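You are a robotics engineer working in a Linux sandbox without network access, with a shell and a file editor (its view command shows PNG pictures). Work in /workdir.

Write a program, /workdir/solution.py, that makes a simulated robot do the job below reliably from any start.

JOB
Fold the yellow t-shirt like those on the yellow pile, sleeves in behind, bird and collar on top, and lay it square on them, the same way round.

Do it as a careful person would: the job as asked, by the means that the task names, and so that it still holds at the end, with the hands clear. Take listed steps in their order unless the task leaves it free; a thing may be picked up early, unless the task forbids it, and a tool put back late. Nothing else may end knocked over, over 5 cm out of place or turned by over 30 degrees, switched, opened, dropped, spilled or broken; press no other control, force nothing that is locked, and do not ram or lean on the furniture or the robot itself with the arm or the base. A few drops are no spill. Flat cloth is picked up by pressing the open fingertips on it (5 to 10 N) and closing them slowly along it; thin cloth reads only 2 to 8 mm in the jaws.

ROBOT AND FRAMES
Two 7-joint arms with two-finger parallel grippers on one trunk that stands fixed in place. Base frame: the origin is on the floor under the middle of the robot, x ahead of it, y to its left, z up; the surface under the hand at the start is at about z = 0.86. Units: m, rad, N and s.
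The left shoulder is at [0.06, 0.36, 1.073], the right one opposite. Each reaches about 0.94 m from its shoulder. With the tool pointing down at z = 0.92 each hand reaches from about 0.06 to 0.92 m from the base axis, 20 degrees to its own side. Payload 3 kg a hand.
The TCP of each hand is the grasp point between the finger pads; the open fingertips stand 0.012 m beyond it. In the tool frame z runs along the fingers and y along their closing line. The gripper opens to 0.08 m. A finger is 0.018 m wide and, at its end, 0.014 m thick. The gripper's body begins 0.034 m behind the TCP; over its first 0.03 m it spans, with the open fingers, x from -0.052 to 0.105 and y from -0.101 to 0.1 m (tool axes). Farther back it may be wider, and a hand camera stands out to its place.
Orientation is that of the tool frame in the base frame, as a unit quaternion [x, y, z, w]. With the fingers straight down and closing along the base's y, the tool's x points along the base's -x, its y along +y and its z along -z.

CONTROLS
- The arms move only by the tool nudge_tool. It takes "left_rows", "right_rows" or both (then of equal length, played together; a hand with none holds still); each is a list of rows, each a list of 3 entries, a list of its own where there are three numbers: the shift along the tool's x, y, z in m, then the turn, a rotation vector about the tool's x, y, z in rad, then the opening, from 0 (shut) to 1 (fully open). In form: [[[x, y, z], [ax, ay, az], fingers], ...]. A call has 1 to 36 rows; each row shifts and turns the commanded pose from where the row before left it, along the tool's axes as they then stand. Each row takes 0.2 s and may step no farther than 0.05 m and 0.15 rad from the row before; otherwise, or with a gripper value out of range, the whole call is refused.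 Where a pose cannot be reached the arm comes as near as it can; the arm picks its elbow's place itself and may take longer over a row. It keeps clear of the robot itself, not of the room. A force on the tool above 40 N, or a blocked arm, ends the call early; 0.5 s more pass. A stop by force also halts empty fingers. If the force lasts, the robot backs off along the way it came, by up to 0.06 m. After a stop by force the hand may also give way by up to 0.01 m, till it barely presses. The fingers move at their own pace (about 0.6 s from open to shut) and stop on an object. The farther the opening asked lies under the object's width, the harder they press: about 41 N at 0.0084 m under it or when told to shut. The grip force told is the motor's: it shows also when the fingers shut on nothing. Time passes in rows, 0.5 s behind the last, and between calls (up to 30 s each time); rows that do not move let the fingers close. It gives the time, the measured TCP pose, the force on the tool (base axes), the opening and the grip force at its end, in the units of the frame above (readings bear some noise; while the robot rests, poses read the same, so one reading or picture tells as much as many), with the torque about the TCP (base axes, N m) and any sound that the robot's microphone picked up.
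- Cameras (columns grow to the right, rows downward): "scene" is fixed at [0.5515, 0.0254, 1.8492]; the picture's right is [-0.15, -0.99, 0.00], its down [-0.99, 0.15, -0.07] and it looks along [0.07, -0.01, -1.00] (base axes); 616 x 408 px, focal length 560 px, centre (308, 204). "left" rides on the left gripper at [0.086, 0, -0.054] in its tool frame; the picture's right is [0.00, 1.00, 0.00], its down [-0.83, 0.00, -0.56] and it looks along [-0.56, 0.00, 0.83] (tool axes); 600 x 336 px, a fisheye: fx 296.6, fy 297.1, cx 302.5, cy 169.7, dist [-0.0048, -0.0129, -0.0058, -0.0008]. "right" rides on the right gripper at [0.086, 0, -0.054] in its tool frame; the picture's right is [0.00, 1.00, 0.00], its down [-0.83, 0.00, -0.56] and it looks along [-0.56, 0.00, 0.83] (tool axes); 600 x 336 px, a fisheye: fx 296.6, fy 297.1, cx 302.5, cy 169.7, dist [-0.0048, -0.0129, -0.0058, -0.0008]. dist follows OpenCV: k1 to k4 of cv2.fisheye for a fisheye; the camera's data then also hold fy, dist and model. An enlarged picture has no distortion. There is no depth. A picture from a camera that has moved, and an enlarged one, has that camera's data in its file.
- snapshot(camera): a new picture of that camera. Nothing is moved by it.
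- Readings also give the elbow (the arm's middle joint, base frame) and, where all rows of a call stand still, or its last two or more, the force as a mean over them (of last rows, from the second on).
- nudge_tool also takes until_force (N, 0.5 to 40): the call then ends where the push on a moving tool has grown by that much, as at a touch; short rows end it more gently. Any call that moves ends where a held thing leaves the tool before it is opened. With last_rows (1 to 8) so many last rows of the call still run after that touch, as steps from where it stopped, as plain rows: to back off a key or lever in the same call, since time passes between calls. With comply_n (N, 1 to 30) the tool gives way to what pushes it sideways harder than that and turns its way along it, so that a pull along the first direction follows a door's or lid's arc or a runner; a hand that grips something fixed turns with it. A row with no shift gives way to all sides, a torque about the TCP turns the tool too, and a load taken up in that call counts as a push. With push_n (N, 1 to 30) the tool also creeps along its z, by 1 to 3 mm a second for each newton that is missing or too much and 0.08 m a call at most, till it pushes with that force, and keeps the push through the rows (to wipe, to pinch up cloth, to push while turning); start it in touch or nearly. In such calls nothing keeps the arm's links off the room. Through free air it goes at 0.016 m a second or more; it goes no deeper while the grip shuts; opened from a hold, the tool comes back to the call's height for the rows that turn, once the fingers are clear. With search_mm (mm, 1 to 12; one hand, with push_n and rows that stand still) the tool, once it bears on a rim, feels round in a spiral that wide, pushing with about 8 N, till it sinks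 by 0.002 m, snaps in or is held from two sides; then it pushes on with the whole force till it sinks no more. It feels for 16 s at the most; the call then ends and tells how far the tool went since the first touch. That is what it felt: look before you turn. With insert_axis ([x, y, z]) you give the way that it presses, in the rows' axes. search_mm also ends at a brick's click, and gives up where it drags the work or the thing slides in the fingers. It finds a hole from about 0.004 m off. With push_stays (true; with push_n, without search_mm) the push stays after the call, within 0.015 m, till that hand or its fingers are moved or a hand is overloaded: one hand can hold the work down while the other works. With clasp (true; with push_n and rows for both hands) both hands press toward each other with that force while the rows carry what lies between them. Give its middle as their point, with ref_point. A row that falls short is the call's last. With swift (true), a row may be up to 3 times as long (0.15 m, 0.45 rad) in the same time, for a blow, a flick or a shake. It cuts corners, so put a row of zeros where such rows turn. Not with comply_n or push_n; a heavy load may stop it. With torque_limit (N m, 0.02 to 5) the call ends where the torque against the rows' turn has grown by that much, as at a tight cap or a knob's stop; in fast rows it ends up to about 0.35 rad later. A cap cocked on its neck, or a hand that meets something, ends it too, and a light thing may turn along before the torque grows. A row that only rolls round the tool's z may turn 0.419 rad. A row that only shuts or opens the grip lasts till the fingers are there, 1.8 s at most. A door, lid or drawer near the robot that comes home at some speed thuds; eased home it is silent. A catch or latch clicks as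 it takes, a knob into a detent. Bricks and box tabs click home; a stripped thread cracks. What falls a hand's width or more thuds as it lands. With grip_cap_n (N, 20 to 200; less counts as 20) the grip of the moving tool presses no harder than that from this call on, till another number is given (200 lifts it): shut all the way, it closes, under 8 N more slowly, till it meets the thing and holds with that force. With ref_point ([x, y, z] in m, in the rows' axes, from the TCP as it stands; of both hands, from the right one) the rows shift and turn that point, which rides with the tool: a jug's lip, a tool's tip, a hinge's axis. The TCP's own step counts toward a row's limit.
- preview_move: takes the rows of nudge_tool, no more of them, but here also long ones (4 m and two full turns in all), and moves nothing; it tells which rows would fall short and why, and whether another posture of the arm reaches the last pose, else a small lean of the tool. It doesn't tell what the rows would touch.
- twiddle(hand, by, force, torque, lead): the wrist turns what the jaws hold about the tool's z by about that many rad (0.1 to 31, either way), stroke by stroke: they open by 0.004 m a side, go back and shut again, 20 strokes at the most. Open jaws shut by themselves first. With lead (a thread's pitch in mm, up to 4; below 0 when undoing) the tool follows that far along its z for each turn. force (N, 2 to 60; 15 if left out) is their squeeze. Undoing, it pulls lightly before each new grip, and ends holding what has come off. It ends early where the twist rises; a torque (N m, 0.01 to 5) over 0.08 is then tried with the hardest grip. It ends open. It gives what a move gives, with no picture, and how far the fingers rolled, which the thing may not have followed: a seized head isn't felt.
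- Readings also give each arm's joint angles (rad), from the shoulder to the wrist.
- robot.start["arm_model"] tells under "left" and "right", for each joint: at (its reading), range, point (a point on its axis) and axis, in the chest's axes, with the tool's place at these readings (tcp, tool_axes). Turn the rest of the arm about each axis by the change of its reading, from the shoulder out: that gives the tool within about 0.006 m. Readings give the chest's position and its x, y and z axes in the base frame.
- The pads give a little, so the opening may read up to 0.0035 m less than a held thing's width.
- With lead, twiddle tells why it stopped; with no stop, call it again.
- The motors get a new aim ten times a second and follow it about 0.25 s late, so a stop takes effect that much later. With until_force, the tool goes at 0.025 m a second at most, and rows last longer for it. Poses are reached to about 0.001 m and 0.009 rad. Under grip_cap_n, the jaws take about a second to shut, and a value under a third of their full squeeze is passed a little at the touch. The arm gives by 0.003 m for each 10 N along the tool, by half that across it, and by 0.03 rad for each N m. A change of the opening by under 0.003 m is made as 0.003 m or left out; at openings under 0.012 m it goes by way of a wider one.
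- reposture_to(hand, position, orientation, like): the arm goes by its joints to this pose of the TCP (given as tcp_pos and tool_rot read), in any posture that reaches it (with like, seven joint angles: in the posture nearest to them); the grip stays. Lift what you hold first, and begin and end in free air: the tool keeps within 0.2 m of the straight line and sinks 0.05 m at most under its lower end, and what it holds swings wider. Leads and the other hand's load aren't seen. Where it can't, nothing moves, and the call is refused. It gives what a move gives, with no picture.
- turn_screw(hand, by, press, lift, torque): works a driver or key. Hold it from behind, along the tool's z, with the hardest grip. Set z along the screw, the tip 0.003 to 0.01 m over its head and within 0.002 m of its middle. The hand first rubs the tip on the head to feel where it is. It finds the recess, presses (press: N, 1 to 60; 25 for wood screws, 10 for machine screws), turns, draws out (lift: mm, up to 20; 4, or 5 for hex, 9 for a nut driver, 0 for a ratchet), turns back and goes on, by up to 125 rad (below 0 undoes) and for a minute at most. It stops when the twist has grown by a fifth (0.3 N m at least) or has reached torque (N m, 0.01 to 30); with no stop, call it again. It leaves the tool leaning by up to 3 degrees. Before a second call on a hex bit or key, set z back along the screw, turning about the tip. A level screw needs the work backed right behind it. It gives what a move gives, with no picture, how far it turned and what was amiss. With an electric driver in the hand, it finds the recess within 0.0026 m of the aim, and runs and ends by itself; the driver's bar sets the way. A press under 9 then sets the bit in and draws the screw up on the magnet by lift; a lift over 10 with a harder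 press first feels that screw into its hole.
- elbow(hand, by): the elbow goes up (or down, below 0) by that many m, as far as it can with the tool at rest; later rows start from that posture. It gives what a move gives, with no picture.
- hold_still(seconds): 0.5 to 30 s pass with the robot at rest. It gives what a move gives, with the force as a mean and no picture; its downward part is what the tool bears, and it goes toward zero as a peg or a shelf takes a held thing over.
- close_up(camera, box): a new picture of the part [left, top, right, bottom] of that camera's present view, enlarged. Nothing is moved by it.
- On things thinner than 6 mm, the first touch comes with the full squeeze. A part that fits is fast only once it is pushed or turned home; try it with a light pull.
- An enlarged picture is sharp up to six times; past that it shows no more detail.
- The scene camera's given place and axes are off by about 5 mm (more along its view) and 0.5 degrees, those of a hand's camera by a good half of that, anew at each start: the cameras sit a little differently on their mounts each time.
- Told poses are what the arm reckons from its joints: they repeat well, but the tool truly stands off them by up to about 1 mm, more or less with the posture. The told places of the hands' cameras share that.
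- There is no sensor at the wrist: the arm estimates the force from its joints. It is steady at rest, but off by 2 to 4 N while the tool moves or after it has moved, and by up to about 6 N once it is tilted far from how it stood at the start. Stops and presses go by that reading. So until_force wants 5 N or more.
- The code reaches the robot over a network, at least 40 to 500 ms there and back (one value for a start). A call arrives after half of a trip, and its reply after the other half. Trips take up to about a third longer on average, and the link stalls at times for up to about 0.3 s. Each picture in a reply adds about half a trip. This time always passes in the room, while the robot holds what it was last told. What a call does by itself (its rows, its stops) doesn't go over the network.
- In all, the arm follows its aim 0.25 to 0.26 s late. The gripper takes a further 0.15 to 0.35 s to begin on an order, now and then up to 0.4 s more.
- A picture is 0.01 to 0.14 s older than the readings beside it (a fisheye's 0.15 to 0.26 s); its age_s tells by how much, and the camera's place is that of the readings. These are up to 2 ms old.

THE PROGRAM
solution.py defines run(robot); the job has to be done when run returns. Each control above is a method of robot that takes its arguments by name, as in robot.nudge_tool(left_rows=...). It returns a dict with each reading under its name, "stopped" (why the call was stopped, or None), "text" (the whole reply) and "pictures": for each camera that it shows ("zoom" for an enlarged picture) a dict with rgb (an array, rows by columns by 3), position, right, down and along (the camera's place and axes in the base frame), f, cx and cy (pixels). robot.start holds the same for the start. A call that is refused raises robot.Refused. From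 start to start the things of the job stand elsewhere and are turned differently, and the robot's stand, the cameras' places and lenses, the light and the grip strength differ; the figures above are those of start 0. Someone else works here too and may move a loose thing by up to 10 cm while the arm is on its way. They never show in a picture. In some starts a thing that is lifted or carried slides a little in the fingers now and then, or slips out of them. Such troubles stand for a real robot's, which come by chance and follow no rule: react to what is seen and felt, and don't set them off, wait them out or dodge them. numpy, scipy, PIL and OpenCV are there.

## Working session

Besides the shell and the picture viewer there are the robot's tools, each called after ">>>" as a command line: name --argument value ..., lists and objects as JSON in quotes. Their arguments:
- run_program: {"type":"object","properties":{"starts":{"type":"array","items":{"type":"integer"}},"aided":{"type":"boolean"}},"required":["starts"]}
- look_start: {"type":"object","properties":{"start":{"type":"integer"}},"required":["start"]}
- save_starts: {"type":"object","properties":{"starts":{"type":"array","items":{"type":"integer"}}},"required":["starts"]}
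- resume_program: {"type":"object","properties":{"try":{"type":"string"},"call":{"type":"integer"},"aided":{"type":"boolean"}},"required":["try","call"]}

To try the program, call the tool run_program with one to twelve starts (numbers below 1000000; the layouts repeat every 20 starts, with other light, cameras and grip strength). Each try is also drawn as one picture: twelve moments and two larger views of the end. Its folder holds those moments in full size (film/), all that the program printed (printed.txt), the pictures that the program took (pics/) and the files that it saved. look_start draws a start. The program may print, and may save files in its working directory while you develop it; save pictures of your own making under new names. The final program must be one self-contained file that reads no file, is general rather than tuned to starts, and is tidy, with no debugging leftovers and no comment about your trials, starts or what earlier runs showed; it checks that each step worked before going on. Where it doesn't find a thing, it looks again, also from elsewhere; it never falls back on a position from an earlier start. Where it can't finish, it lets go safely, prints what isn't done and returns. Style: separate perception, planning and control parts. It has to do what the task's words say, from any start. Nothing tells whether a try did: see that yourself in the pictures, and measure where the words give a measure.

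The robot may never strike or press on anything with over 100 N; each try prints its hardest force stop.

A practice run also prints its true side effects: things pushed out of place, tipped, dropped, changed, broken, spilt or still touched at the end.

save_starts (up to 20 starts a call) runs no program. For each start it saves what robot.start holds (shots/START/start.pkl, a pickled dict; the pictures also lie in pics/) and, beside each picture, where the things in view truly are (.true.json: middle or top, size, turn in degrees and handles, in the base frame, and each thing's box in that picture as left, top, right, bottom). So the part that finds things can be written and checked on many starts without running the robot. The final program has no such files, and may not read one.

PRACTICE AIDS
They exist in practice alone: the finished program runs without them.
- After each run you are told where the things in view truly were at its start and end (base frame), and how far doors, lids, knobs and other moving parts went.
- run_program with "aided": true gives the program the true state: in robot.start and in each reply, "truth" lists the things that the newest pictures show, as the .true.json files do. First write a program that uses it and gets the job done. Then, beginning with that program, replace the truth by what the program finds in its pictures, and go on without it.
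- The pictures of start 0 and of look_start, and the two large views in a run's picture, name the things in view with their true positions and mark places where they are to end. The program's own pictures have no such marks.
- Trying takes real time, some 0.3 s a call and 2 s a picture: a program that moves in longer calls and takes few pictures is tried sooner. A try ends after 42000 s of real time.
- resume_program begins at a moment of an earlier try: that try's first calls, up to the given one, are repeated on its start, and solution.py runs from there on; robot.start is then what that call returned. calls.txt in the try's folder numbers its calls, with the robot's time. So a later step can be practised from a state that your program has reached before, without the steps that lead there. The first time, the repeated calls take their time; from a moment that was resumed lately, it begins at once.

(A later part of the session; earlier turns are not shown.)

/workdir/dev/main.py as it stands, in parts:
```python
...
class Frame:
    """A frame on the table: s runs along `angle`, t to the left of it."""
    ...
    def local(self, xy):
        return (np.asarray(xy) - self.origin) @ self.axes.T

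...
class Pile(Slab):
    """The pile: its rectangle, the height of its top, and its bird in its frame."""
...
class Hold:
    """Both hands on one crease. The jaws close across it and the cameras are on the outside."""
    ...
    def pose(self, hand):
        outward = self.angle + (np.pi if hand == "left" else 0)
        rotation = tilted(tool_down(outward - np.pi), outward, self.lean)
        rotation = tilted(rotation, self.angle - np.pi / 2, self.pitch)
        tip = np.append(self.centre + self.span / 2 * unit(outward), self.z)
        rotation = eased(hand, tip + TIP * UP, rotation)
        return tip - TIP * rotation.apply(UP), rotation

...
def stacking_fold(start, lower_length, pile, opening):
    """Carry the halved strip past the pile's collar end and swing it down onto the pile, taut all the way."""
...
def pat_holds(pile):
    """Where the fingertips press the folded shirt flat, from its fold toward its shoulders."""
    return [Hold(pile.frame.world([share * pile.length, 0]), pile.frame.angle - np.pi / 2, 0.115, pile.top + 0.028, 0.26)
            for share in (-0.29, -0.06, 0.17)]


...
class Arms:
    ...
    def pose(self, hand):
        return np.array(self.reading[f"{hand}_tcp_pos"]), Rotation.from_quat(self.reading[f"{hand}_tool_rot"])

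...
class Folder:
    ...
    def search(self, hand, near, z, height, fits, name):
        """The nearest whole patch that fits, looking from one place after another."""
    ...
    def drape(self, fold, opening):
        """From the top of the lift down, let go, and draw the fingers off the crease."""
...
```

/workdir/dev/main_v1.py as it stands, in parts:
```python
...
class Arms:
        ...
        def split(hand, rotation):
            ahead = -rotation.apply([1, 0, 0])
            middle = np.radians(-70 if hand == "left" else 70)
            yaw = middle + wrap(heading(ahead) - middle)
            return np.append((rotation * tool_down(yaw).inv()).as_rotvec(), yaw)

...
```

>>> run_program --starts '[141,142,144,146,148,149,152,154,155,157,158,160]'

```text
start 141: the program ran to its end; ended at 238 s after 133 calls; force stops 0; side effects: none; picture: runs/023_start141/film.png
truly, at the start (base frame, m): yellow t-shirt middle [0.635, -0.18, 0.862], its own corners (two of the hem, then the upper outer ends) [[0.819, -0.312, 0.862], [0.816, -0.043, 0.865], [0.545, 0.028, 0.863], [0.55, -0.39, 0.863]], the middle of its top edge [0.474, -0.182, 0.862], 100% lying open; folded yellow t-shirt middle [0.59, 0.332, 0.898], turned -85.0 degrees; folded yellow t-shirt middle [0.6, 0.338, 0.878], turned -88.0 degrees; shirt pile board middle [0.6, 0.337, 0.881], turned -86.0 degrees; separated paint bottle middle [0.88, 0.25, 0.908], turned 90.0 degrees; blunt pencil middle [0.851, 0.35, 0.864], turned -84.0 degrees
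truly, at the end (base frame, m): yellow t-shirt middle [0.581, 0.33, 0.92], its own corners (two of the hem, then the upper outer ends) [[0.668, 0.359, 0.921], [0.663, 0.29, 0.918], [0.622, 0.333, 0.913], [0.613, 0.307, 0.927]], the middle of its top edge [0.664, 0.344, 0.914], 27% lying open; folded yellow t-shirt middle [0.591, 0.332, 0.898], turned -85.0 degrees; folded yellow t-shirt middle [0.6, 0.338, 0.878], turned -88.0 degrees; shirt pile board middle [0.6, 0.337, 0.881], turned -86.0 degrees; blunt pencil middle [0.851, 0.35, 0.864], turned -84.0 degrees; separated paint bottle middle [0.88, 0.25, 0.908], turned 90.0 degrees; blunt pencil middle [0.851, 0.39, 0.864], turned -87.0 degrees; blunt pencil middle [0.851, 0.43, 0.864], turned -90.0 degrees; separated paint bottle middle [0.88, 0.18, 0.908], turned 90.0 degrees; airbrush colour cup middle [0.88, 0.07, 0.876], turned 90.0 degrees
truly, parts that move: ultrasonic run key slides from 0 (shut) to 4 (open) mm: -0 at the start, -0 to -0 on the way, -0 at the end; paint shaker switch turns from 0 (shut) to 36 (open) degrees: -0 at the start, -0 to -0 on the way, -0 at the end; paint shaker cup turns from 0 (shut) to 360 (open) degrees: -0 at the start, -0 to -0 on the way, -0 at the end; shavings drawer slides from 0 (shut) to 78 (open) mm: 0 at the start, 0 to 0 on the way, 0 at the end
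Done: the shirt lies folded on the pile.

start 142: the program ran to its end; ended at 248 s after 134 calls; force stops 0; side effects: none; picture: runs/023_start142/film.png
truly, at the start (base frame, m): yellow t-shirt middle [0.642, -0.18, 0.862], its own corners (two of the hem, then the upper outer ends) [[0.462, -0.042, 0.862], [0.458, -0.311, 0.865], [0.727, -0.39, 0.863], [0.733, 0.028, 0.863]], the middle of its top edge [0.803, -0.182, 0.862], 100% lying open; folded yellow t-shirt middle [0.587, 0.3, 0.898], turned -66.0 degrees; folded yellow t-shirt middle [0.593, 0.312, 0.878], turned -69.0 degrees; shirt pile board middle [0.595, 0.309, 0.881], turned -67.0 degrees
truly, at the end (base frame, m): yellow t-shirt middle [0.58, 0.302, 0.92], its own corners (two of the hem, then the upper outer ends) [[0.641, 0.367, 0.915], [0.672, 0.29, 0.916], [0.592, 0.35, 0.922], [0.621, 0.298, 0.913]], the middle of its top edge [0.654, 0.349, 0.912], 29% lying open; folded yellow t-shirt middle [0.588, 0.3, 0.898], turned -66.0 degrees; folded yellow t-shirt middle [0.593, 0.312, 0.878], turned -69.0 degrees; shirt pile board middle [0.595, 0.309, 0.881], turned -67.0 degrees; separated paint bottle middle [0.88, 0.25, 0.908], turned 90.0 degrees; blunt pencil middle [0.851, 0.35, 0.864], turned -84.0 degrees; blunt pencil middle [0.851, 0.39, 0.864], turned -87.0 degrees; separated paint bottle middle [0.88, 0.18, 0.908], turned 90.0 degrees; blunt pencil middle [0.851, 0.43, 0.864], turned -90.0 degrees; airbrush colour cup middle [0.88, 0.07, 0.876], turned 90.0 degrees
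truly, parts that move: paint shaker switch turns from 0 (shut) to 36 (open) degrees: -0 at the start, -0 to -0 on the way, -0 at the end; ultrasonic run key slides from 0 (shut) to 4 (open) mm: -0 at the start, -0 to -0 on the way, -0 at the end; paint shaker cup turns from 0 (shut) to 360 (open) degrees: -0 at the start, -0 to -0 on the way, -0 at the end; painting bench top left drawer slides from 0 (shut) to 601 (open) mm: 0 at the start, 0 to 0 on the way, 0 at the end; painting bench top far left drawer slides from 0 (shut) to 601 (open) mm: 0 at the start, 0 to 0 on the way, 0 at the end; painting bench bottom far left drawer slides from 0 (shut) to 601 (open) mm: 0 at the start, 0 to 0 on the way, 0 at the end; shavings drawer slides from 0 (shut) to 78 (open) mm: 0 at the start, 0 to 0 on the way, 0 at the end
Done: the shirt lies folded on the pile.

start 144: the program ran to its end; ended at 231 s after 135 calls; force stops 0; side effects: none; picture: runs/023_start144/film.png
truly, at the start (base frame, m): yellow t-shirt middle [0.642, -0.18, 0.862], its own corners (two of the hem, then the upper outer ends) [[0.469, -0.035, 0.862], [0.452, -0.303, 0.865], [0.717, -0.394, 0.863], [0.743, 0.023, 0.863]], the middle of its top edge [0.803, -0.19, 0.862], 100% lying open; folded yellow t-shirt middle [0.602, 0.254, 0.898], turned -99.0 degrees; folded yellow t-shirt middle [0.61, 0.249, 0.878], turned -101.0 degrees; shirt pile board middle [0.613, 0.257, 0.881], turned -100.0 degrees; separated paint bottle middle [0.88, 0.25, 0.908], turned 90.0 degrees; separated paint bottle middle [0.88, 0.18, 0.908], turned 90.0 degrees
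truly, at the end (base frame, m): yellow t-shirt middle [0.59, 0.255, 0.92], its own corners (two of the hem, then the upper outer ends) [[0.68, 0.274, 0.915], [0.668, 0.208, 0.917], [0.617, 0.286, 0.921], [0.619, 0.215, 0.921]], the middle of its top edge [0.677, 0.245, 0.917], 27% lying open; folded yellow t-shirt middle [0.602, 0.254, 0.898], turned -99.0 degrees; folded yellow t-shirt middle [0.61, 0.249, 0.878], turned -101.0 degrees; shirt pile board middle [0.613, 0.257, 0.881], turned -100.0 degrees; separated paint bottle middle [0.88, 0.25, 0.908], turned 90.0 degrees; separated paint bottle middle [0.88, 0.18, 0.908], turned 90.0 degrees; blunt pencil middle [0.851, 0.35, 0.864], turned -84.0 degrees; blunt pencil middle [0.851, 0.39, 0.864], turned -87.0 degrees; blunt pencil middle [0.851, 0.43, 0.864], turned -90.0 degrees; airbrush colour cup middle [0.88, 0.07, 0.876], turned 90.0 degrees; airbrush colour cup middle [0.88, 0.01, 0.876], turned 90.0 degrees
truly, parts that move: painting bench top far left drawer slides from 0 (shut) to 601 (open) mm: 0 at the start, 0 to 0 on the way, 0 at the end; paint shaker switch turns from 0 (shut) to 36 (open) degrees: -0 at the start, -0 to -0 on the way, -0 at the end; ultrasonic run key slides from 0 (shut) to 4 (open) mm: -0 at the start, -0 to -0 on the way, -0 at the end; painting bench top left drawer slides from 0 (shut) to 601 (open) mm: 0 at the start, 0 to 0 on the way, 0 at the end; painting bench bottom left drawer slides from 0 (shut) to 601 (open) mm: 0 at the start, 0 to 0 on the way, 0 at the end; painting bench bottom far left drawer slides from 0 (shut) to 601 (open) mm: 0 at the start, 0 to 0 on the way, 0 at the end; paint shaker cup turns from 0 (shut) to 360 (open) degrees: -0 at the start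, -0 to -0 on the way, -0 at the end; shavings drawer slides from 0 (shut) to 78 (open) mm: 0 at the start, 0 to 0 on the way, 0 at the end
Done: the shirt lies folded on the pile.

start 146: the program ran to its end; ended at 269 s after 137 calls; force stops 0; side effects: none; picture: runs/023_start146/film.png
truly, at the start (base frame, m): yellow t-shirt middle [0.635, -0.18, 0.862], its own corners (two of the hem, then the upper outer ends) [[0.802, -0.333, 0.862], [0.831, -0.065, 0.865], [0.57, 0.038, 0.863], [0.525, -0.378, 0.863]], the middle of its top edge [0.475, -0.162, 0.862], 100% lying open; folded yellow t-shirt middle [0.578, 0.255, 0.898], turned -98.0 degrees; folded yellow t-shirt middle [0.586, 0.251, 0.878], turned -101.0 degrees; shirt pile board middle [0.589, 0.259, 0.881], turned -100.0 degrees; airbrush colour cup middle [0.88, 0.01, 0.876], turned 90.0 degrees; separated paint bottle middle [0.88, 0.25, 0.908], turned 90.0 degrees; blunt pencil middle [0.851, 0.35, 0.864], turned -84.0 degrees; separated paint bottle middle [0.88, 0.18, 0.908], turned 90.0 degrees; blunt pencil middle [0.851, 0.39, 0.864], turned -87.0 degrees; airbrush colour cup middle [0.88, 0.07, 0.876], turned 90.0 degrees; blunt pencil middle [0.851, 0.43, 0.864], turned -90.0 degrees; ultrasonic run key middle [0.971, -0.042, 0.89], slid to -0.0 (shut 0.0, open 0.004)
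truly, at the end (base frame, m): yellow t-shirt middle [0.571, 0.262, 0.92], its own corners (two of the hem, then the upper outer ends) [[0.649, 0.285, 0.918], [0.639, 0.228, 0.919], [0.614, 0.278, 0.92], [0.62, 0.25, 0.924]], the middle of its top edge [0.653, 0.247, 0.91], 29% lying open; folded yellow t-shirt middle [0.579, 0.256, 0.898], turned -98.0 degrees; folded yellow t-shirt middle [0.587, 0.251, 0.878], turned -101.0 degrees; shirt pile board middle [0.589, 0.259, 0.881], turned -100.0 degrees; separated paint bottle middle [0.88, 0.25, 0.908], turned 90.0 degrees; separated paint bottle middle [0.88, 0.18, 0.908], turned 90.0 degrees; blunt pencil middle [0.851, 0.35, 0.864], turned -84.0 degrees; blunt pencil middle [0.851, 0.39, 0.864], turned -87.0 degrees; blunt pencil middle [0.851, 0.43, 0.864], turned -90.0 degrees; airbrush colour cup middle [0.88, 0.07, 0.876], turned 90.0 degrees; airbrush colour cup middle [0.88, 0.01, 0.876], turned 90.0 degrees
truly, parts that move: ultrasonic run key slides from 0 (shut) to 4 (open) mm: -0 at the start, -0 to -0 on the way, -0 at the end; paint shaker switch turns from 0 (shut) to 36 (open) degrees: -0 at the start, -0 to -0 on the way, -0 at the end; paint shaker cup turns from 0 (shut) to 360 (open) degrees: -0 at the start, -0 to -0 on the way, -0 at the end; shavings drawer slides from 0 (shut) to 78 (open) mm: 0 at the start, 0 to 0 on the way, 0 at the end
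Done: the shirt lies folded on the pile.

start 148: the program ran to its end; ended at 256 s after 143 calls; force stops 0; side effects: none; picture: runs/023_start148/film.png
truly, at the start (base frame, m): yellow t-shirt middle [0.635, -0.179, 0.862], its own corners (two of the hem, then the upper outer ends) [[0.793, -0.342, 0.862], [0.837, -0.076, 0.865], [0.582, 0.042, 0.863], [0.514, -0.371, 0.863]], the middle of its top edge [0.476, -0.153, 0.862], 100% lying open; folded yellow t-shirt middle [0.598, 0.32, 0.898], turned -80.0 degrees; folded yellow t-shirt middle [0.607, 0.33, 0.878], turned -83.0 degrees; shirt pile board middle [0.607, 0.326, 0.881], turned -81.0 degrees; separated paint bottle middle [0.88, 0.25, 0.908], turned 90.0 degrees; blunt pencil middle [0.851, 0.35, 0.864], turned -84.0 degrees; blunt pencil middle [0.851, 0.39, 0.864], turned -87.0 degrees; separated paint bottle middle [0.88, 0.18, 0.908], turned 90.0 degrees; blunt pencil middle [0.851, 0.43, 0.864], turned -90.0 degrees; airbrush colour cup middle [0.88, 0.07, 0.876], turned 90.0 degrees
truly, at the end (base frame, m): yellow t-shirt middle [0.563, 0.304, 0.922], its own corners (two of the hem, then the upper outer ends) [[0.609, 0.333, 0.911], [0.639, 0.267, 0.912], [0.588, 0.346, 0.917], [0.591, 0.306, 0.923]], the middle of its top edge [0.669, 0.317, 0.91], 29% lying open; folded yellow t-shirt middle [0.598, 0.32, 0.898], turned -80.0 degrees; folded yellow t-shirt middle [0.607, 0.33, 0.878], turned -83.0 degrees; shirt pile board middle [0.607, 0.326, 0.881], turned -81.0 degrees; separated paint bottle middle [0.88, 0.25, 0.908], turned 90.0 degrees; blunt pencil middle [0.851, 0.35, 0.864], turned -84.0 degrees; blunt pencil middle [0.851, 0.39, 0.864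], turned -87.0 degrees; blunt pencil middle [0.851, 0.43, 0.864], turned -90.0 degrees; separated paint bottle middle [0.88, 0.18, 0.908], turned 90.0 degrees; airbrush colour cup middle [0.88, 0.07, 0.876], turned 90.0 degrees; paint shaker switch middle [0.988, 0.174, 0.886], turned to -0.0 degrees (shut 0.0, open 36.0)
truly, parts that move: paint shaker switch turns from 0 (shut) to 36 (open) degrees: -0 at the start, -0 to -0 on the way, -0 at the end; ultrasonic run key slides from 0 (shut) to 4 (open) mm: -0 at the start, -0 to -0 on the way, -0 at the end; paint shaker cup turns from 0 (shut) to 360 (open) degrees: -0 at the start, -0 to -0 on the way, -0 at the end; shavings drawer slides from 0 (shut) to 78 (open) mm: 0 at the start, 0 to 0 on the way, 0 at the end
Not done: making sure that it lies neatly (the shirt lies on the pile, but its edges are off the pile's).

start 149: the program ran to its end; ended at 224 s after 133 calls; force stops 0; side effects: none; picture: runs/023_start149/film.png
truly, at the start (base frame, m): yellow t-shirt middle [0.642, -0.181, 0.862], its own corners (two of the hem, then the upper outer ends) [[0.481, -0.021, 0.862], [0.443, -0.287, 0.865], [0.699, -0.4, 0.863], [0.759, 0.014, 0.863]], the middle of its top edge [0.801, -0.204, 0.862], 100% lying open; folded yellow t-shirt middle [0.563, 0.301, 0.898], turned -89.0 degrees; folded yellow t-shirt middle [0.571, 0.304, 0.878], turned -91.0 degrees; shirt pile board middle [0.573, 0.306, 0.881], turned -90.0 degrees; airbrush colour cup middle [0.88, 0.01, 0.876], turned 90.0 degrees; airbrush colour cup middle [0.88, 0.07, 0.876], turned 90.0 degrees
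truly, at the end (base frame, m): yellow t-shirt middle [0.553, 0.301, 0.921], its own corners (two of the hem, then the upper outer ends) [[0.629, 0.336, 0.92], [0.636, 0.271, 0.92], [0.593, 0.319, 0.928], [0.588, 0.288, 0.916]], the middle of its top edge [0.637, 0.302, 0.912], 27% lying open; folded yellow t-shirt middle [0.563, 0.301, 0.898], turned -89.0 degrees; folded yellow t-shirt middle [0.571, 0.304, 0.878], turned -91.0 degrees; shirt pile board middle [0.573, 0.306, 0.881], turned -90.0 degrees; separated paint bottle middle [0.88, 0.25, 0.908], turned 90.0 degrees; blunt pencil middle [0.851, 0.35, 0.864], turned -84.0 degrees; blunt pencil middle [0.851, 0.39, 0.864], turned -87.0 degrees; separated paint bottle middle [0.88, 0.18, 0.908], turned 90.0 degrees; blunt pencil middle [0.851, 0.43, 0.864], turned -90.0 degrees; airbrush colour cup middle [0.88, 0.07, 0.876], turned 90.0 degrees
truly, parts that move: ultrasonic run key slides from 0 (shut) to 4 (open) mm: -0 at the start, -0 to -0 on the way, -0 at the end; paint shaker switch turns from 0 (shut) to 36 (open) degrees: -0 at the start, -0 to -0 on the way, -0 at the end; paint shaker cup turns from 0 (shut) to 360 (open) degrees: -0 at the start, -0 to -0 on the way, -0 at the end; shavings drawer slides from 0 (shut) to 78 (open) mm: 0 at the start, 0 to 0 on the way, 0 at the end
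Done: the shirt lies folded on the pile.

start 152: the program ran to its end; ended at 267 s after 134 calls; force stops 0; side effects: none; picture: runs/023_start152/film.png
truly, at the start (base frame, m): yellow t-shirt middle [0.635, -0.18, 0.862], its own corners (two of the hem, then the upper outer ends) [[0.835, -0.287, 0.862], [0.795, -0.02, 0.865], [0.517, 0.014, 0.863], [0.579, -0.4, 0.863]], the middle of its top edge [0.476, -0.204, 0.862], 100% lying open; folded yellow t-shirt middle [0.582, 0.321, 0.898], turned -82.0 degrees; folded yellow t-shirt middle [0.591, 0.33, 0.878], turned -84.0 degrees; shirt pile board middle [0.592, 0.327, 0.881], turned -83.0 degrees
truly, at the end (base frame, m): yellow t-shirt middle [0.57, 0.323, 0.921], its own corners (two of the hem, then the upper outer ends) [[0.641, 0.373, 0.914], [0.645, 0.307, 0.923], [0.61, 0.349, 0.913], [0.614, 0.307, 0.927]], the middle of its top edge [0.656, 0.343, 0.91], 28% lying open; folded yellow t-shirt middle [0.591, 0.321, 0.898], turned -82.0 degrees; folded yellow t-shirt middle [0.599, 0.33, 0.878], turned -85.0 degrees; shirt pile board middle [0.592, 0.327, 0.881], turned -83.0 degrees; blunt pencil middle [0.851, 0.35, 0.864], turned -84.0 degrees; separated paint bottle middle [0.88, 0.25, 0.908], turned 90.0 degrees; blunt pencil middle [0.851, 0.39, 0.864], turned -87.0 degrees; blunt pencil middle [0.851, 0.43, 0.864], turned -90.0 degrees; separated paint bottle middle [0.88, 0.18, 0.908], turned 90.0 degrees; airbrush colour cup middle [0.88, 0.07, 0.876], turned 90.0 degrees
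truly, parts that move: ultrasonic run key slides from 0 (shut) to 4 (open) mm: -0 at the start, -0 to -0 on the way, -0 at the end; paint shaker switch turns from 0 (shut) to 36 (open) degrees: -0 at the start, -0 to -0 on the way, -0 at the end; paint shaker cup turns from 0 (shut) to 360 (open) degrees: -0 at the start, -0 to -0 on the way, -0 at the end; painting bench top left drawer slides from 0 (shut) to 601 (open) mm: 0 at the start, 0 to 0 on the way, 0 at the end; painting bench top far left drawer slides from 0 (shut) to 601 (open) mm: 0 at the start, 0 to 0 on the way, 0 at the end; painting bench bottom far left drawer slides from 0 (shut) to 601 (open) mm: 0 at the start, 0 to 0 on the way, 0 at the end; shavings drawer slides from 0 (shut) to 78 (open) mm: 0 at the start, 0 to 0 on the way, 0 at the end
Done: the shirt lies folded on the pile.

start 154: the program ran to its end; ended at 232 s after 133 calls; force stops 0; side effects: none; picture: runs/023_start154/film.png
truly, at the start (base frame, m): yellow t-shirt middle [0.635, -0.18, 0.862], its own corners (two of the hem, then the upper outer ends) [[0.809, -0.325, 0.862], [0.825, -0.056, 0.865], [0.56, 0.035, 0.863], [0.535, -0.383, 0.863]], the middle of its top edge [0.474, -0.17, 0.862], 100% lying open; folded yellow t-shirt middle [0.582, 0.302, 0.898], turned -99.0 degrees; folded yellow t-shirt middle [0.59, 0.296, 0.878], turned -102.0 degrees; shirt pile board middle [0.593, 0.305, 0.881], turned -100.0 degrees
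truly, at the end (base frame, m): yellow t-shirt middle [0.575, 0.307, 0.92], its own corners (two of the hem, then the upper outer ends) [[0.662, 0.319, 0.917], [0.635, 0.239, 0.914], [0.625, 0.302, 0.92], [0.61, 0.287, 0.92]], the middle of its top edge [0.665, 0.31, 0.917], 29% lying open; folded yellow t-shirt middle [0.582, 0.302, 0.898], turned -99.0 degrees; folded yellow t-shirt middle [0.59, 0.296, 0.878], turned -102.0 degrees; shirt pile board middle [0.593, 0.305, 0.881], turned -100.0 degrees; separated paint bottle middle [0.88, 0.25, 0.908], turned 90.0 degrees; blunt pencil middle [0.851, 0.35, 0.864], turned -84.0 degrees; blunt pencil middle [0.851, 0.39, 0.864], turned -87.0 degrees; separated paint bottle middle [0.88, 0.18, 0.908], turned 90.0 degrees; blunt pencil middle [0.851, 0.43, 0.864], turned -90.0 degrees; airbrush colour cup middle [0.88, 0.07, 0.876], turned 90.0 degrees
truly, parts that move: paint shaker switch turns from 0 (shut) to 36 (open) degrees: -0 at the start, -0 to -0 on the way, -0 at the end; ultrasonic run key slides from 0 (shut) to 4 (open) mm: -0 at the start, -0 to -0 on the way, -0 at the end; paint shaker cup turns from 0 (shut) to 360 (open) degrees: -0 at the start, -0 to -0 on the way, -0 at the end; shavings drawer slides from 0 (shut) to 78 (open) mm: 0 at the start, 0 to 0 on the way, 0 at the end
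Done: the shirt lies folded on the pile.

start 155: the program ran to its end; ended at 280 s after 134 calls; force stops 0; side effects: none; picture: runs/023_start155/film.png
truly, at the start (base frame, m): yellow t-shirt middle [0.642, -0.18, 0.862], its own corners (two of the hem, then the upper outer ends) [[0.451, -0.058, 0.862], [0.47, -0.326, 0.865], [0.744, -0.382, 0.863], [0.715, 0.035, 0.863]], the middle of its top edge [0.803, -0.168, 0.862], 100% lying open; folded yellow t-shirt middle [0.59, 0.274, 0.898], turned -77.0 degrees; folded yellow t-shirt middle [0.598, 0.285, 0.878], turned -79.0 degrees; shirt pile board middle [0.599, 0.281, 0.881], turned -78.0 degrees; airbrush colour cup middle [0.88, 0.01, 0.876], turned 90.0 degrees
truly, at the end (base frame, m): yellow t-shirt middle [0.58, 0.276, 0.921], its own corners (two of the hem, then the upper outer ends) [[0.661, 0.327, 0.916], [0.668, 0.248, 0.92], [0.605, 0.313, 0.925], [0.635, 0.271, 0.917]], the middle of its top edge [0.661, 0.294, 0.913], 27% lying open; folded yellow t-shirt middle [0.59, 0.274, 0.898], turned -77.0 degrees; folded yellow t-shirt middle [0.598, 0.285, 0.878], turned -79.0 degrees; shirt pile board middle [0.599, 0.281, 0.881], turned -78.0 degrees; separated paint bottle middle [0.88, 0.25, 0.908], turned 90.0 degrees; separated paint bottle middle [0.88, 0.18, 0.908], turned 90.0 degrees; blunt pencil middle [0.851, 0.35, 0.864], turned -84.0 degrees; blunt pencil middle [0.851, 0.39, 0.864], turned -87.0 degrees; blunt pencil middle [0.851, 0.43, 0.864], turned -90.0 degrees; airbrush colour cup middle [0.88, 0.07, 0.876], turned 90.0 degrees; airbrush colour cup middle [0.88, 0.01, 0.876], turned 90.0 degrees; paint shaker switch middle [0.988, 0.174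, 0.886], turned to -0.0 degrees (shut 0.0, open 36.0)
truly, parts that move: paint shaker switch turns from 0 (shut) to 36 (open) degrees: -0 at the start, -0 to -0 on the way, -0 at the end; ultrasonic run key slides from 0 (shut) to 4 (open) mm: -0 at the start, -0 to -0 on the way, -0 at the end; painting bench top left drawer slides from 0 (shut) to 601 (open) mm: 0 at the start, 0 to 0 on the way, 0 at the end; painting bench bottom left drawer slides from 0 (shut) to 601 (open) mm: 0 at the start, 0 to 0 on the way, 0 at the end; painting bench top far left drawer slides from 0 (shut) to 601 (open) mm: 0 at the start, 0 to 0 on the way, 0 at the end; painting bench bottom far left drawer slides from 0 (shut) to 601 (open) mm: 0 at the start, 0 to 0 on the way, 0 at the end; paint shaker cup turns from 0 (shut) to 360 (open) degrees: -0 at the start, -0 to -0 on the way, -0 at the end; shavings drawer slides from 0 (shut) to 78 (open) mm: 0 at the start, 0 to 0 on the way, 0 at the end
Done: the shirt lies folded on the pile.

start 157: the program ran to its end; ended at 239 s after 133 calls; force stops 0; side effects: none; picture: runs/023_start157/film.png
truly, at the start (base frame, m): yellow t-shirt middle [0.635, -0.18, 0.862], its own corners (two of the hem, then the upper outer ends) [[0.839, -0.279, 0.862], [0.789, -0.015, 0.865], [0.51, 0.009, 0.863], [0.587, -0.402, 0.863]], the middle of its top edge [0.477, -0.21, 0.862], 100% lying open; folded yellow t-shirt middle [0.596, 0.294, 0.898], turned -82.0 degrees; folded yellow t-shirt middle [0.606, 0.303, 0.878], turned -84.0 degrees; shirt pile board middle [0.606, 0.3, 0.881], turned -83.0 degrees; separated paint bottle middle [0.88, 0.25, 0.908], turned 90.0 degrees; separated paint bottle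 middle [0.88, 0.18, 0.908], turned 90.0 degrees; blunt pencil middle [0.851, 0.35, 0.864], turned -84.0 degrees; blunt pencil middle [0.851, 0.39, 0.864], turned -87.0 degrees; blunt pencil middle [0.851, 0.43, 0.864], turned -90.0 degrees; airbrush colour cup middle [0.88, 0.07, 0.876], turned 90.0 degrees
truly, at the end (base frame, m): yellow t-shirt middle [0.587, 0.3, 0.919], its own corners (two of the hem, then the upper outer ends) [[0.656, 0.339, 0.917], [0.662, 0.251, 0.914], [0.639, 0.291, 0.914], [0.642, 0.298, 0.918]], the middle of its top edge [0.676, 0.323, 0.91], 31% lying open; folded yellow t-shirt middle [0.597, 0.294, 0.898], turned -82.0 degrees; folded yellow t-shirt middle [0.606, 0.303, 0.878], turned -84.0 degrees; shirt pile board middle [0.606, 0.3, 0.881], turned -83.0 degrees; separated paint bottle middle [0.88, 0.25, 0.908], turned 90.0 degrees; blunt pencil middle [0.851, 0.35, 0.864], turned -84.0 degrees; separated paint bottle middle [0.88, 0.18, 0.908], turned 90.0 degrees; blunt pencil middle [0.851, 0.39, 0.864], turned -87.0 degrees; blunt pencil middle [0.851, 0.43, 0.864], turned -90.0 degrees; airbrush colour cup middle [0.88, 0.07, 0.876], turned 90.0 degrees
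truly, parts that move: paint shaker switch turns from 0 (shut) to 36 (open) degrees: -0 at the start, -0 to -0 on the way, -0 at the end; ultrasonic run key slides from 0 (shut) to 4 (open) mm: -0 at the start, -0 to -0 on the way, -0 at the end; paint shaker cup turns from 0 (shut) to 360 (open) degrees: -0 at the start, -0 to -0 on the way, -0 at the end; shavings drawer slides from 0 (shut) to 78 (open) mm: 0 at the start, 0 to 0 on the way, 0 at the end
Done: the shirt lies folded on the pile.

start 158: the program ran to its end; ended at 280 s after 133 calls; force stops 0; side effects: none; picture: runs/023_start158/film.png
truly, at the start (base frame, m): yellow t-shirt middle [0.635, -0.179, 0.862], its own corners (two of the hem, then the upper outer ends) [[0.804, -0.33, 0.862], [0.829, -0.062, 0.865], [0.567, 0.037, 0.863], [0.528, -0.38, 0.863]], the middle of its top edge [0.475, -0.165, 0.862], 100% lying open; folded yellow t-shirt middle [0.577, 0.3, 0.898], turned -76.0 degrees; folded yellow t-shirt middle [0.585, 0.312, 0.878], turned -78.0 degrees; shirt pile board middle [0.586, 0.308, 0.881], turned -77.0 degrees; separated paint bottle middle [0.88, 0.25, 0.908], turned 90.0 degrees; blunt pencil middle [0.851, 0.35, 0.864], turned -84.0 degrees; separated paint bottle middle [0.88, 0.18, 0.908], turned 90.0 degrees; blunt pencil middle [0.851, 0.39, 0.864], turned -87.0 degrees; blunt pencil middle [0.851, 0.43, 0.864], turned -90.0 degrees; airbrush colour cup middle [0.88, 0.07, 0.876], turned 90.0 degrees
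truly, at the end (base frame, m): yellow t-shirt middle [0.571, 0.304, 0.921], its own corners (two of the hem, then the upper outer ends) [[0.634, 0.356, 0.916], [0.651, 0.293, 0.917], [0.603, 0.35, 0.924], [0.627, 0.287, 0.926]], the middle of its top edge [0.658, 0.324, 0.91], 28% lying open; folded yellow t-shirt middle [0.577, 0.301, 0.898], turned -76.0 degrees; folded yellow t-shirt middle [0.585, 0.312, 0.878], turned -78.0 degrees; shirt pile board middle [0.586, 0.308, 0.881], turned -77.0 degrees; separated paint bottle middle [0.88, 0.25, 0.908], turned 90.0 degrees; blunt pencil middle [0.851, 0.35, 0.864], turned -84.0 degrees; blunt pencil middle [0.851, 0.39, 0.864], turned -87.0 degrees; separated paint bottle middle [0.88, 0.18, 0.908], turned 90.0 degrees; blunt pencil middle [0.851, 0.43, 0.864], turned -90.0 degrees; airbrush colour cup middle [0.88, 0.07, 0.876], turned 90.0 degrees
truly, parts that move: ultrasonic run key slides from 0 (shut) to 4 (open) mm: -0 at the start, -0 to -0 on the way, -0 at the end; paint shaker switch turns from 0 (shut) to 36 (open) degrees: -0 at the start, -0 to -0 on the way, -0 at the end; paint shaker cup turns from 0 (shut) to 360 (open) degrees: -0 at the start, -0 to -0 on the way, -0 at the end; shavings drawer slides from 0 (shut) to 78 (open) mm: 0 at the start, 0 to 0 on the way, 0 at the end
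Done: the shirt lies folded on the pile.

start 160: the program ran to its end; ended at 243 s after 134 calls; force stops 0; side effects: none; picture: runs/023_start160/film.png
truly, at the start (base frame, m): yellow t-shirt middle [0.642, -0.181, 0.862], its own corners (two of the hem, then the upper outer ends) [[0.484, -0.018, 0.862], [0.441, -0.284, 0.865], [0.695, -0.401, 0.863], [0.762, 0.012, 0.863]], the middle of its top edge [0.801, -0.206, 0.862], 100% lying open; folded yellow t-shirt middle [0.588, 0.285, 0.898], turned -109.0 degrees; folded yellow t-shirt middle [0.596, 0.279, 0.878], turned -111.0 degrees; shirt pile board middle [0.599, 0.286, 0.881], turned -110.0 degrees
truly, at the end (base frame, m): yellow t-shirt middle [0.58, 0.291, 0.922], its own corners (two of the hem, then the upper outer ends) [[0.664, 0.293, 0.921], [0.64, 0.259, 0.929], [0.621, 0.306, 0.923], [0.596, 0.257, 0.926]], the middle of its top edge [0.669, 0.271, 0.917], 27% lying open; folded yellow t-shirt middle [0.588, 0.285, 0.898], turned -109.0 degrees; folded yellow t-shirt middle [0.596, 0.279, 0.878], turned -111.0 degrees; shirt pile board middle [0.599, 0.286, 0.881], turned -110.0 degrees; separated paint bottle middle [0.88, 0.25, 0.908], turned 90.0 degrees; blunt pencil middle [0.851, 0.35, 0.864], turned -84.0 degrees; separated paint bottle middle [0.88, 0.18, 0.908], turned 90.0 degrees; blunt pencil middle [0.851, 0.39, 0.864], turned -87.0 degrees; blunt pencil middle [0.851, 0.43, 0.864], turned -90.0 degrees; airbrush colour cup middle [0.88, 0.07, 0.876], turned 90.0 degrees
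truly, parts that move: paint shaker switch turns from 0 (shut) to 36 (open) degrees: -0 at the start, -0 to -0 on the way, -0 at the end; ultrasonic run key slides from 0 (shut) to 4 (open) mm: -0 at the start, -0 to -0 on the way, -0 at the end; paint shaker cup turns from 0 (shut) to 360 (open) degrees: -0 at the start, -0 to -0 on the way, -0 at the end; shavings drawer slides from 0 (shut) to 78 (open) mm: 0 at the start, 0 to 0 on the way, 0 at the end
Done: the shirt lies folded on the pile.
```

```bash
cd /workdir; python dev/final.py 023; tail -50 runs/023_start148/calls.txt | cut -c1-170
```

```text
start141 pile 172x158 looks 3 strip [148, 152, 149] | size 181x155 turn -1° over pile (collar,fold,left,right) [-1  5  3  0] beyond own 5 bird [-32   6]
start142 pile 172x159 looks 3 strip [150, 144, 144] | size 178x163 turn 2° over pile (collar,fold,left,right) [ 3 -1 13 -3] beyond own 6 bird [-26   5]
start144 pile 172x156 looks 3 strip [143, 143, 141] | size 178x150 turn 4° over pile (collar,fold,left,right) [-4  5  1 -1] beyond own 4 bird [-34  -5]
start146 pile 171x157 looks 3 strip [149, 147, 148] | size 179x166 turn 1° over pile (collar,fold,left,right) [-3  4 11 -2] beyond own 7 bird [-28   3]
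start148 pile 171x158 looks 3 strip [142, 143, 144] | size 188x160 turn -2° over pile (collar,fold,left,right) [-12  23   4   7] beyond own 4 bird [-47  -9]
start149 pile 171x157 looks 3 strip [150, 146, 144] | size 178x147 turn 2° over pile (collar,fold,left,right) [-2  3  3 -3] beyond own 3 bird [-32  -4]
start152 pile 172x158 looks 3 strip [150, 148, 148] | size 180x161 turn 4° over pile (collar,fold,left,right) [-3  5 10 -3] beyond own 5 bird [-29   3]
start154 pile 172x157 looks 3 strip [143, 146, 141] | size 183x166 turn -1° over pile (collar,fold,left,right) [1 3 8 1] beyond own 7 bird [-25   7]
start155 pile 171x158 looks 3 strip [145, 147, 146] | size 182x160 turn 3° over pile (collar,fold,left,right) [-6  6 14 -4] beyond own 7 bird [-36   3]
start157 pile 173x160 looks 3 strip [159, 152, 144] | size 185x175 turn -2° over pile (collar,fold,left,right) [ 2  4 20  2] beyond own 8 bird [-24  15]
start158 pile 173x159 looks 3 strip [150, 146, 143] | size 178x161 turn 1° over pile (collar,fold,left,right) [-2  2  8 -3] beyond own 7 bird [-22   4]
start160 pile 171x155 looks 3 strip [152, 142, 140] | size 179x149 turn 1° over pile (collar,fold,left,right) [-2  3  2 -3] beyond own 5 bird [-25   5]
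94 157.9 s snapshot
95 159.4 s nudge_tool
96 161.9 s nudge_tool
97 167.6 s nudge_tool
98 168.8 s nudge_tool
99 170.1 s nudge_tool
100 171.3 s nudge_tool
101 177.0 s nudge_tool
102 178.5 s nudge_tool
103 179.7 s nudge_tool
104 181.4 s nudge_tool
105 183.8 s nudge_tool
106 185.9 s nudge_tool
107 187.6 s nudge_tool
108 189.0 s nudge_tool
109 190.2 s nudge_tool
110 195.9 s nudge_tool
111 197.5 s nudge_tool
112 199.4 s nudge_tool
113 206.6 s nudge_tool
114 206.8 s snapshot
115 207.3 s snapshot
116 212.0 s nudge_tool
117 213.6 s nudge_tool
118 215.3 s nudge_tool
119 217.7 s nudge_tool
120 219.6 s nudge_tool
121 221.9 s nudge_tool
122 222.9 s nudge_tool
123 225.4 s nudge_tool
124 226.8 s nudge_tool
125 227.8 s nudge_tool
126 228.9 s nudge_tool
127 231.3 s nudge_tool
128 232.6 s nudge_tool
129 233.6 s nudge_tool
130 234.6 s nudge_tool
131 237.1 s nudge_tool
132 238.4 s nudge_tool
133 240.2 s nudge_tool
134 243.2 s reposture_to
135 246.6 s reposture_to
136 247.8 s nudge_tool
137 249.9 s reposture_to
138 250.2 s snapshot
139 252.2 s reposture_to
140 252.3 s snapshot
141 254.1 s reposture_to
142 254.4 s snapshot
143 255.5 s nudge_tool
```

View /tmp/m.png

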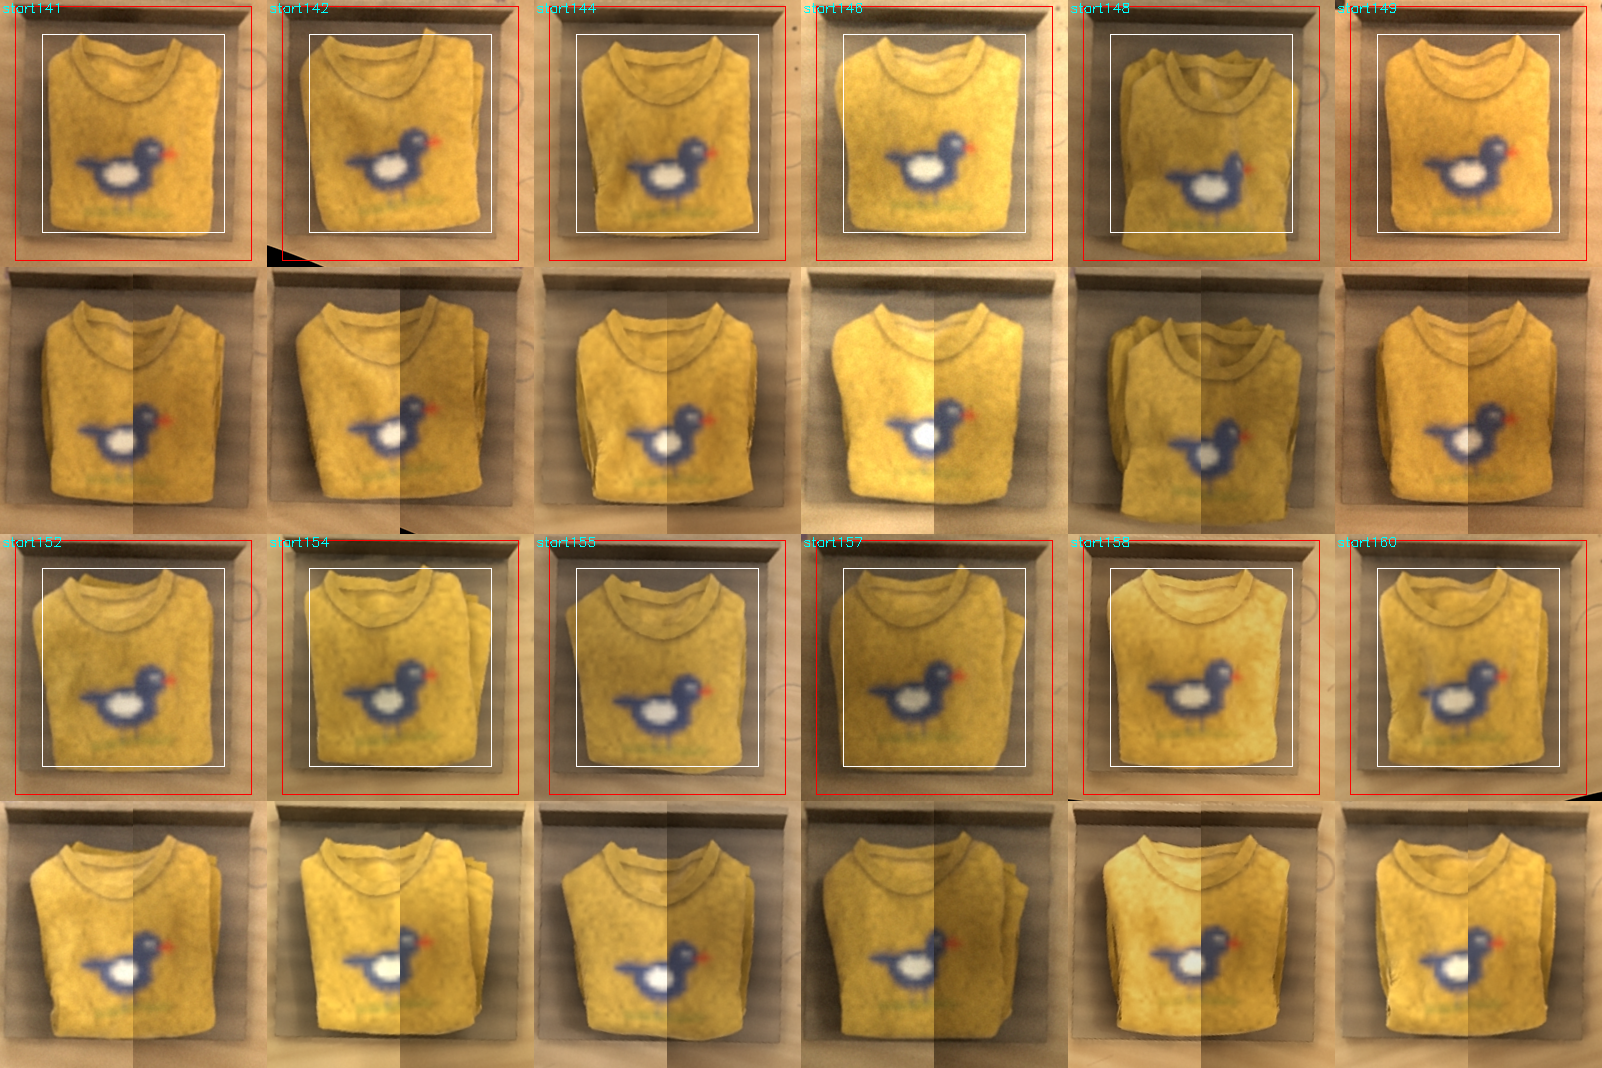

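```bash
cd /workdir; python - <<'E'
import sys,glob,re,ast,json; sys.path.insert(0,'dev')
import numpy as np, main as M
for run in ('015','014'):
  for d in sorted(glob.glob(f'runs/{run}_start*'),key=lambda d:int(d.split('start')[1])):
    L=open(d+'/log.txt').read(); n=int(d.split('start')[1])%20
    m=re.search(r'## pile Frame\(origin=array\(\[(.*?),(.*?)\]\), angle=(.*?)\)',L); fr=M.Frame(np.array([float(m[1]),float(m[2])]),float(m[3]))
    tr=[ast.literal_eval(l.strip()[6:]) for l in L[L.rfind('## pinched'):].split('\n') if 'TRUTH' in l]
    f=lambda t:'neck %3.0f hem %3.0f %3.0f'%(1000*fr.local(t['neck'][:2])[1],*(1000*fr.local(np.array(t['own_corners'])[:2,:2])[:,1]))
    pile=M.Pile(fr,0.172,0.158,0.905,None,None,0)
    lean=lambda h:np.arccos(-h.pose('right')[1].apply(M.UP)[2])
    fo=M.stacking_fold(M.Hold(np.array([.6,-.1]),-1.2,0.115,0.868,0.13),0.17,pile,0.052)
    print(d[5:].replace('_start',' ').ljust(7),'A' if n in (0,2,3,4,5,7,9,10,15,16,19) else 'T','hang',f(tr[0]),'| end',f(tr[-1]),'| right lean: hang %.2f end %.2f pats'%(lean(fo.lift[-1]),lean(fo.drape[-1])),np.round([lean(h) for h in M.pat_holds(pile)],2))
E
python - <<'E'
import cv2,glob,numpy as np
d='/workdir/runs/023_start148'
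l=sorted(glob.glob(d+'/pics/*_left.png')); r=sorted(glob.glob(d+'/pics/*_right.png')); f=sorted(glob.glob(d+'/film/*'))
print(f)
top=np.hstack([cv2.imread(l[-4])[:,100:500],cv2.imread(r[-1])[:,100:500],cv2.imread(l[-5])[:,100:500]])
bot=np.hstack([cv2.resize(cv2.imread(x),(400,300),interpolation=cv2.INTER_AREA) for x in f[8:11]])
cv2.imwrite('/tmp/m.png',np.vstack([top,bot]))
E
```

```text
015 101 T hang neck   2 hem  38 -26 | end neck  18 hem  48 -19 | right lean: hang 1.03 end 0.47 pats [0.26 0.26 0.36]
015 102 A hang neck -14 hem  18 -47 | end neck   5 hem  25 -62 | right lean: hang 0.95 end 0.47 pats [0.26 0.26 0.37]
015 103 A hang neck  -7 hem  30 -36 | end neck  -3 hem  32 -49 | right lean: hang 0.65 end 0.47 pats [0.26 0.26 0.26]
015 104 A hang neck   5 hem  21 -12 | end neck   0 hem  23 -18 | right lean: hang 0.52 end 0.47 pats [0.26 0.26 0.26]
015 106 T hang neck   2 hem  33 -19 | end neck   2 hem  38 -38 | right lean: hang 0.45 end 0.47 pats [0.26 0.26 0.26]
015 107 A hang neck  -2 hem  41 -30 | end neck   2 hem  51 -48 | right lean: hang 0.74 end 0.47 pats [0.26 0.26 0.26]
015 109 A hang neck  -0 hem  26 -10 | end neck   3 hem  27 -19 | right lean: hang 0.67 end 0.47 pats [0.26 0.26 0.26]
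015 112 T hang neck -19 hem  23 -41 | end neck  -1 hem  35 -47 | right lean: hang 1.01 end 0.47 pats [0.26 0.26 0.32]
015 113 T hang neck -27 hem  30 -37 | end neck  -5 hem  46 -41 | right lean: hang 0.84 end 0.47 pats [0.26 0.26 0.26]
015 115 A hang neck -15 hem  36 -40 | end neck   6 hem  48 -67 | right lean: hang 0.87 end 0.47 pats [0.26 0.26 0.26]
015 117 T hang neck -18 hem  31 -27 | end neck   3 hem  48 -31 | right lean: hang 0.95 end 0.47 pats [0.26 0.26 0.29]
015 118 T hang neck -24 hem  26 -34 | end neck   5 hem  48 -31 | right lean: hang 0.98 end 0.47 pats [0.26 0.26 0.29]
014 80  A hang neck   2 hem  22 -21 | end neck  -0 hem  25 -35 | right lean: hang 0.44 end 0.47 pats [0.26 0.26 0.26]
014 81  T hang neck   3 hem  22 -26 | end neck  17 hem  34 -37 | right lean: hang 1.03 end 0.47 pats [0.26 0.26 0.36]
014 82  A hang neck -16 hem  21  -8 | end neck  11 hem  28  -6 | right lean: hang 0.95 end 0.47 pats [0.26 0.26 0.37]
014 85  A hang neck -19 hem   7 -11 | end neck  -7 hem  16 -12 | right lean: hang 0.79 end 0.47 pats [0.26 0.26 0.26]
014 87  A hang neck -15 hem   5 -23 | end neck -12 hem   7 -30 | right lean: hang 0.75 end 0.47 pats [0.26 0.26 0.26]
014 88  T hang neck -15 hem  18 -27 | end neck   7 hem  30 -36 | right lean: hang 1.01 end 0.47 pats [0.26 0.26 0.38]
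014 91  T hang neck   4 hem  19 -32 | end neck   8 hem  27 -38 | right lean: hang 0.66 end 0.47 pats [0.26 0.26 0.26]
014 92  T hang neck  -0 hem  36 -15 | end neck   7 hem  47 -28 | right lean: hang 1.01 end 0.47 pats [0.26 0.26 0.32]
014 93  T hang neck   3 hem  10  -9 | end neck  11 hem  16 -21 | right lean: hang 0.86 end 0.47 pats [0.26 0.26 0.26]
014 95  A hang neck  -9 hem  33 -34 | end neck   9 hem  38 -44 | right lean: hang 0.86 end 0.47 pats [0.26 0.26 0.26]
014 96  A hang neck  -3 hem  -2 -12 | end neck   1 hem   3 -21 | right lean: hang 0.81 end 0.47 pats [0.26 0.26 0.26]
014 97  T hang neck   4 hem  20 -19 | end neck  12 hem  28 -17 | right lean: hang 0.94 end 0.47 pats [0.26 0.26 0.29]
['/workdir/runs/023_start148/film/00_0s.png', '/workdir/runs/023_start148/film/01_20s.png', '/workdir/runs/023_start148/film/02_43s.png', '/workdir/runs/023_start148/film/03_63s.png', '/workdir/runs/023_start148/film/04_81s.png', '/workdir/runs/023_start148/film/05_100s.png', '/workdir/runs/023_start148/film/06_111s.png', '/workdir/runs/023_start148/film/07_132s.png', '/workdir/runs/023_start148/film/08_157s.png', '/workdir/runs/023_start148/film/09_188s.png', '/workdir/runs/023_start148/film/10_225s.png', '/workdir/runs/023_start148/film/11_256s.png']
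```

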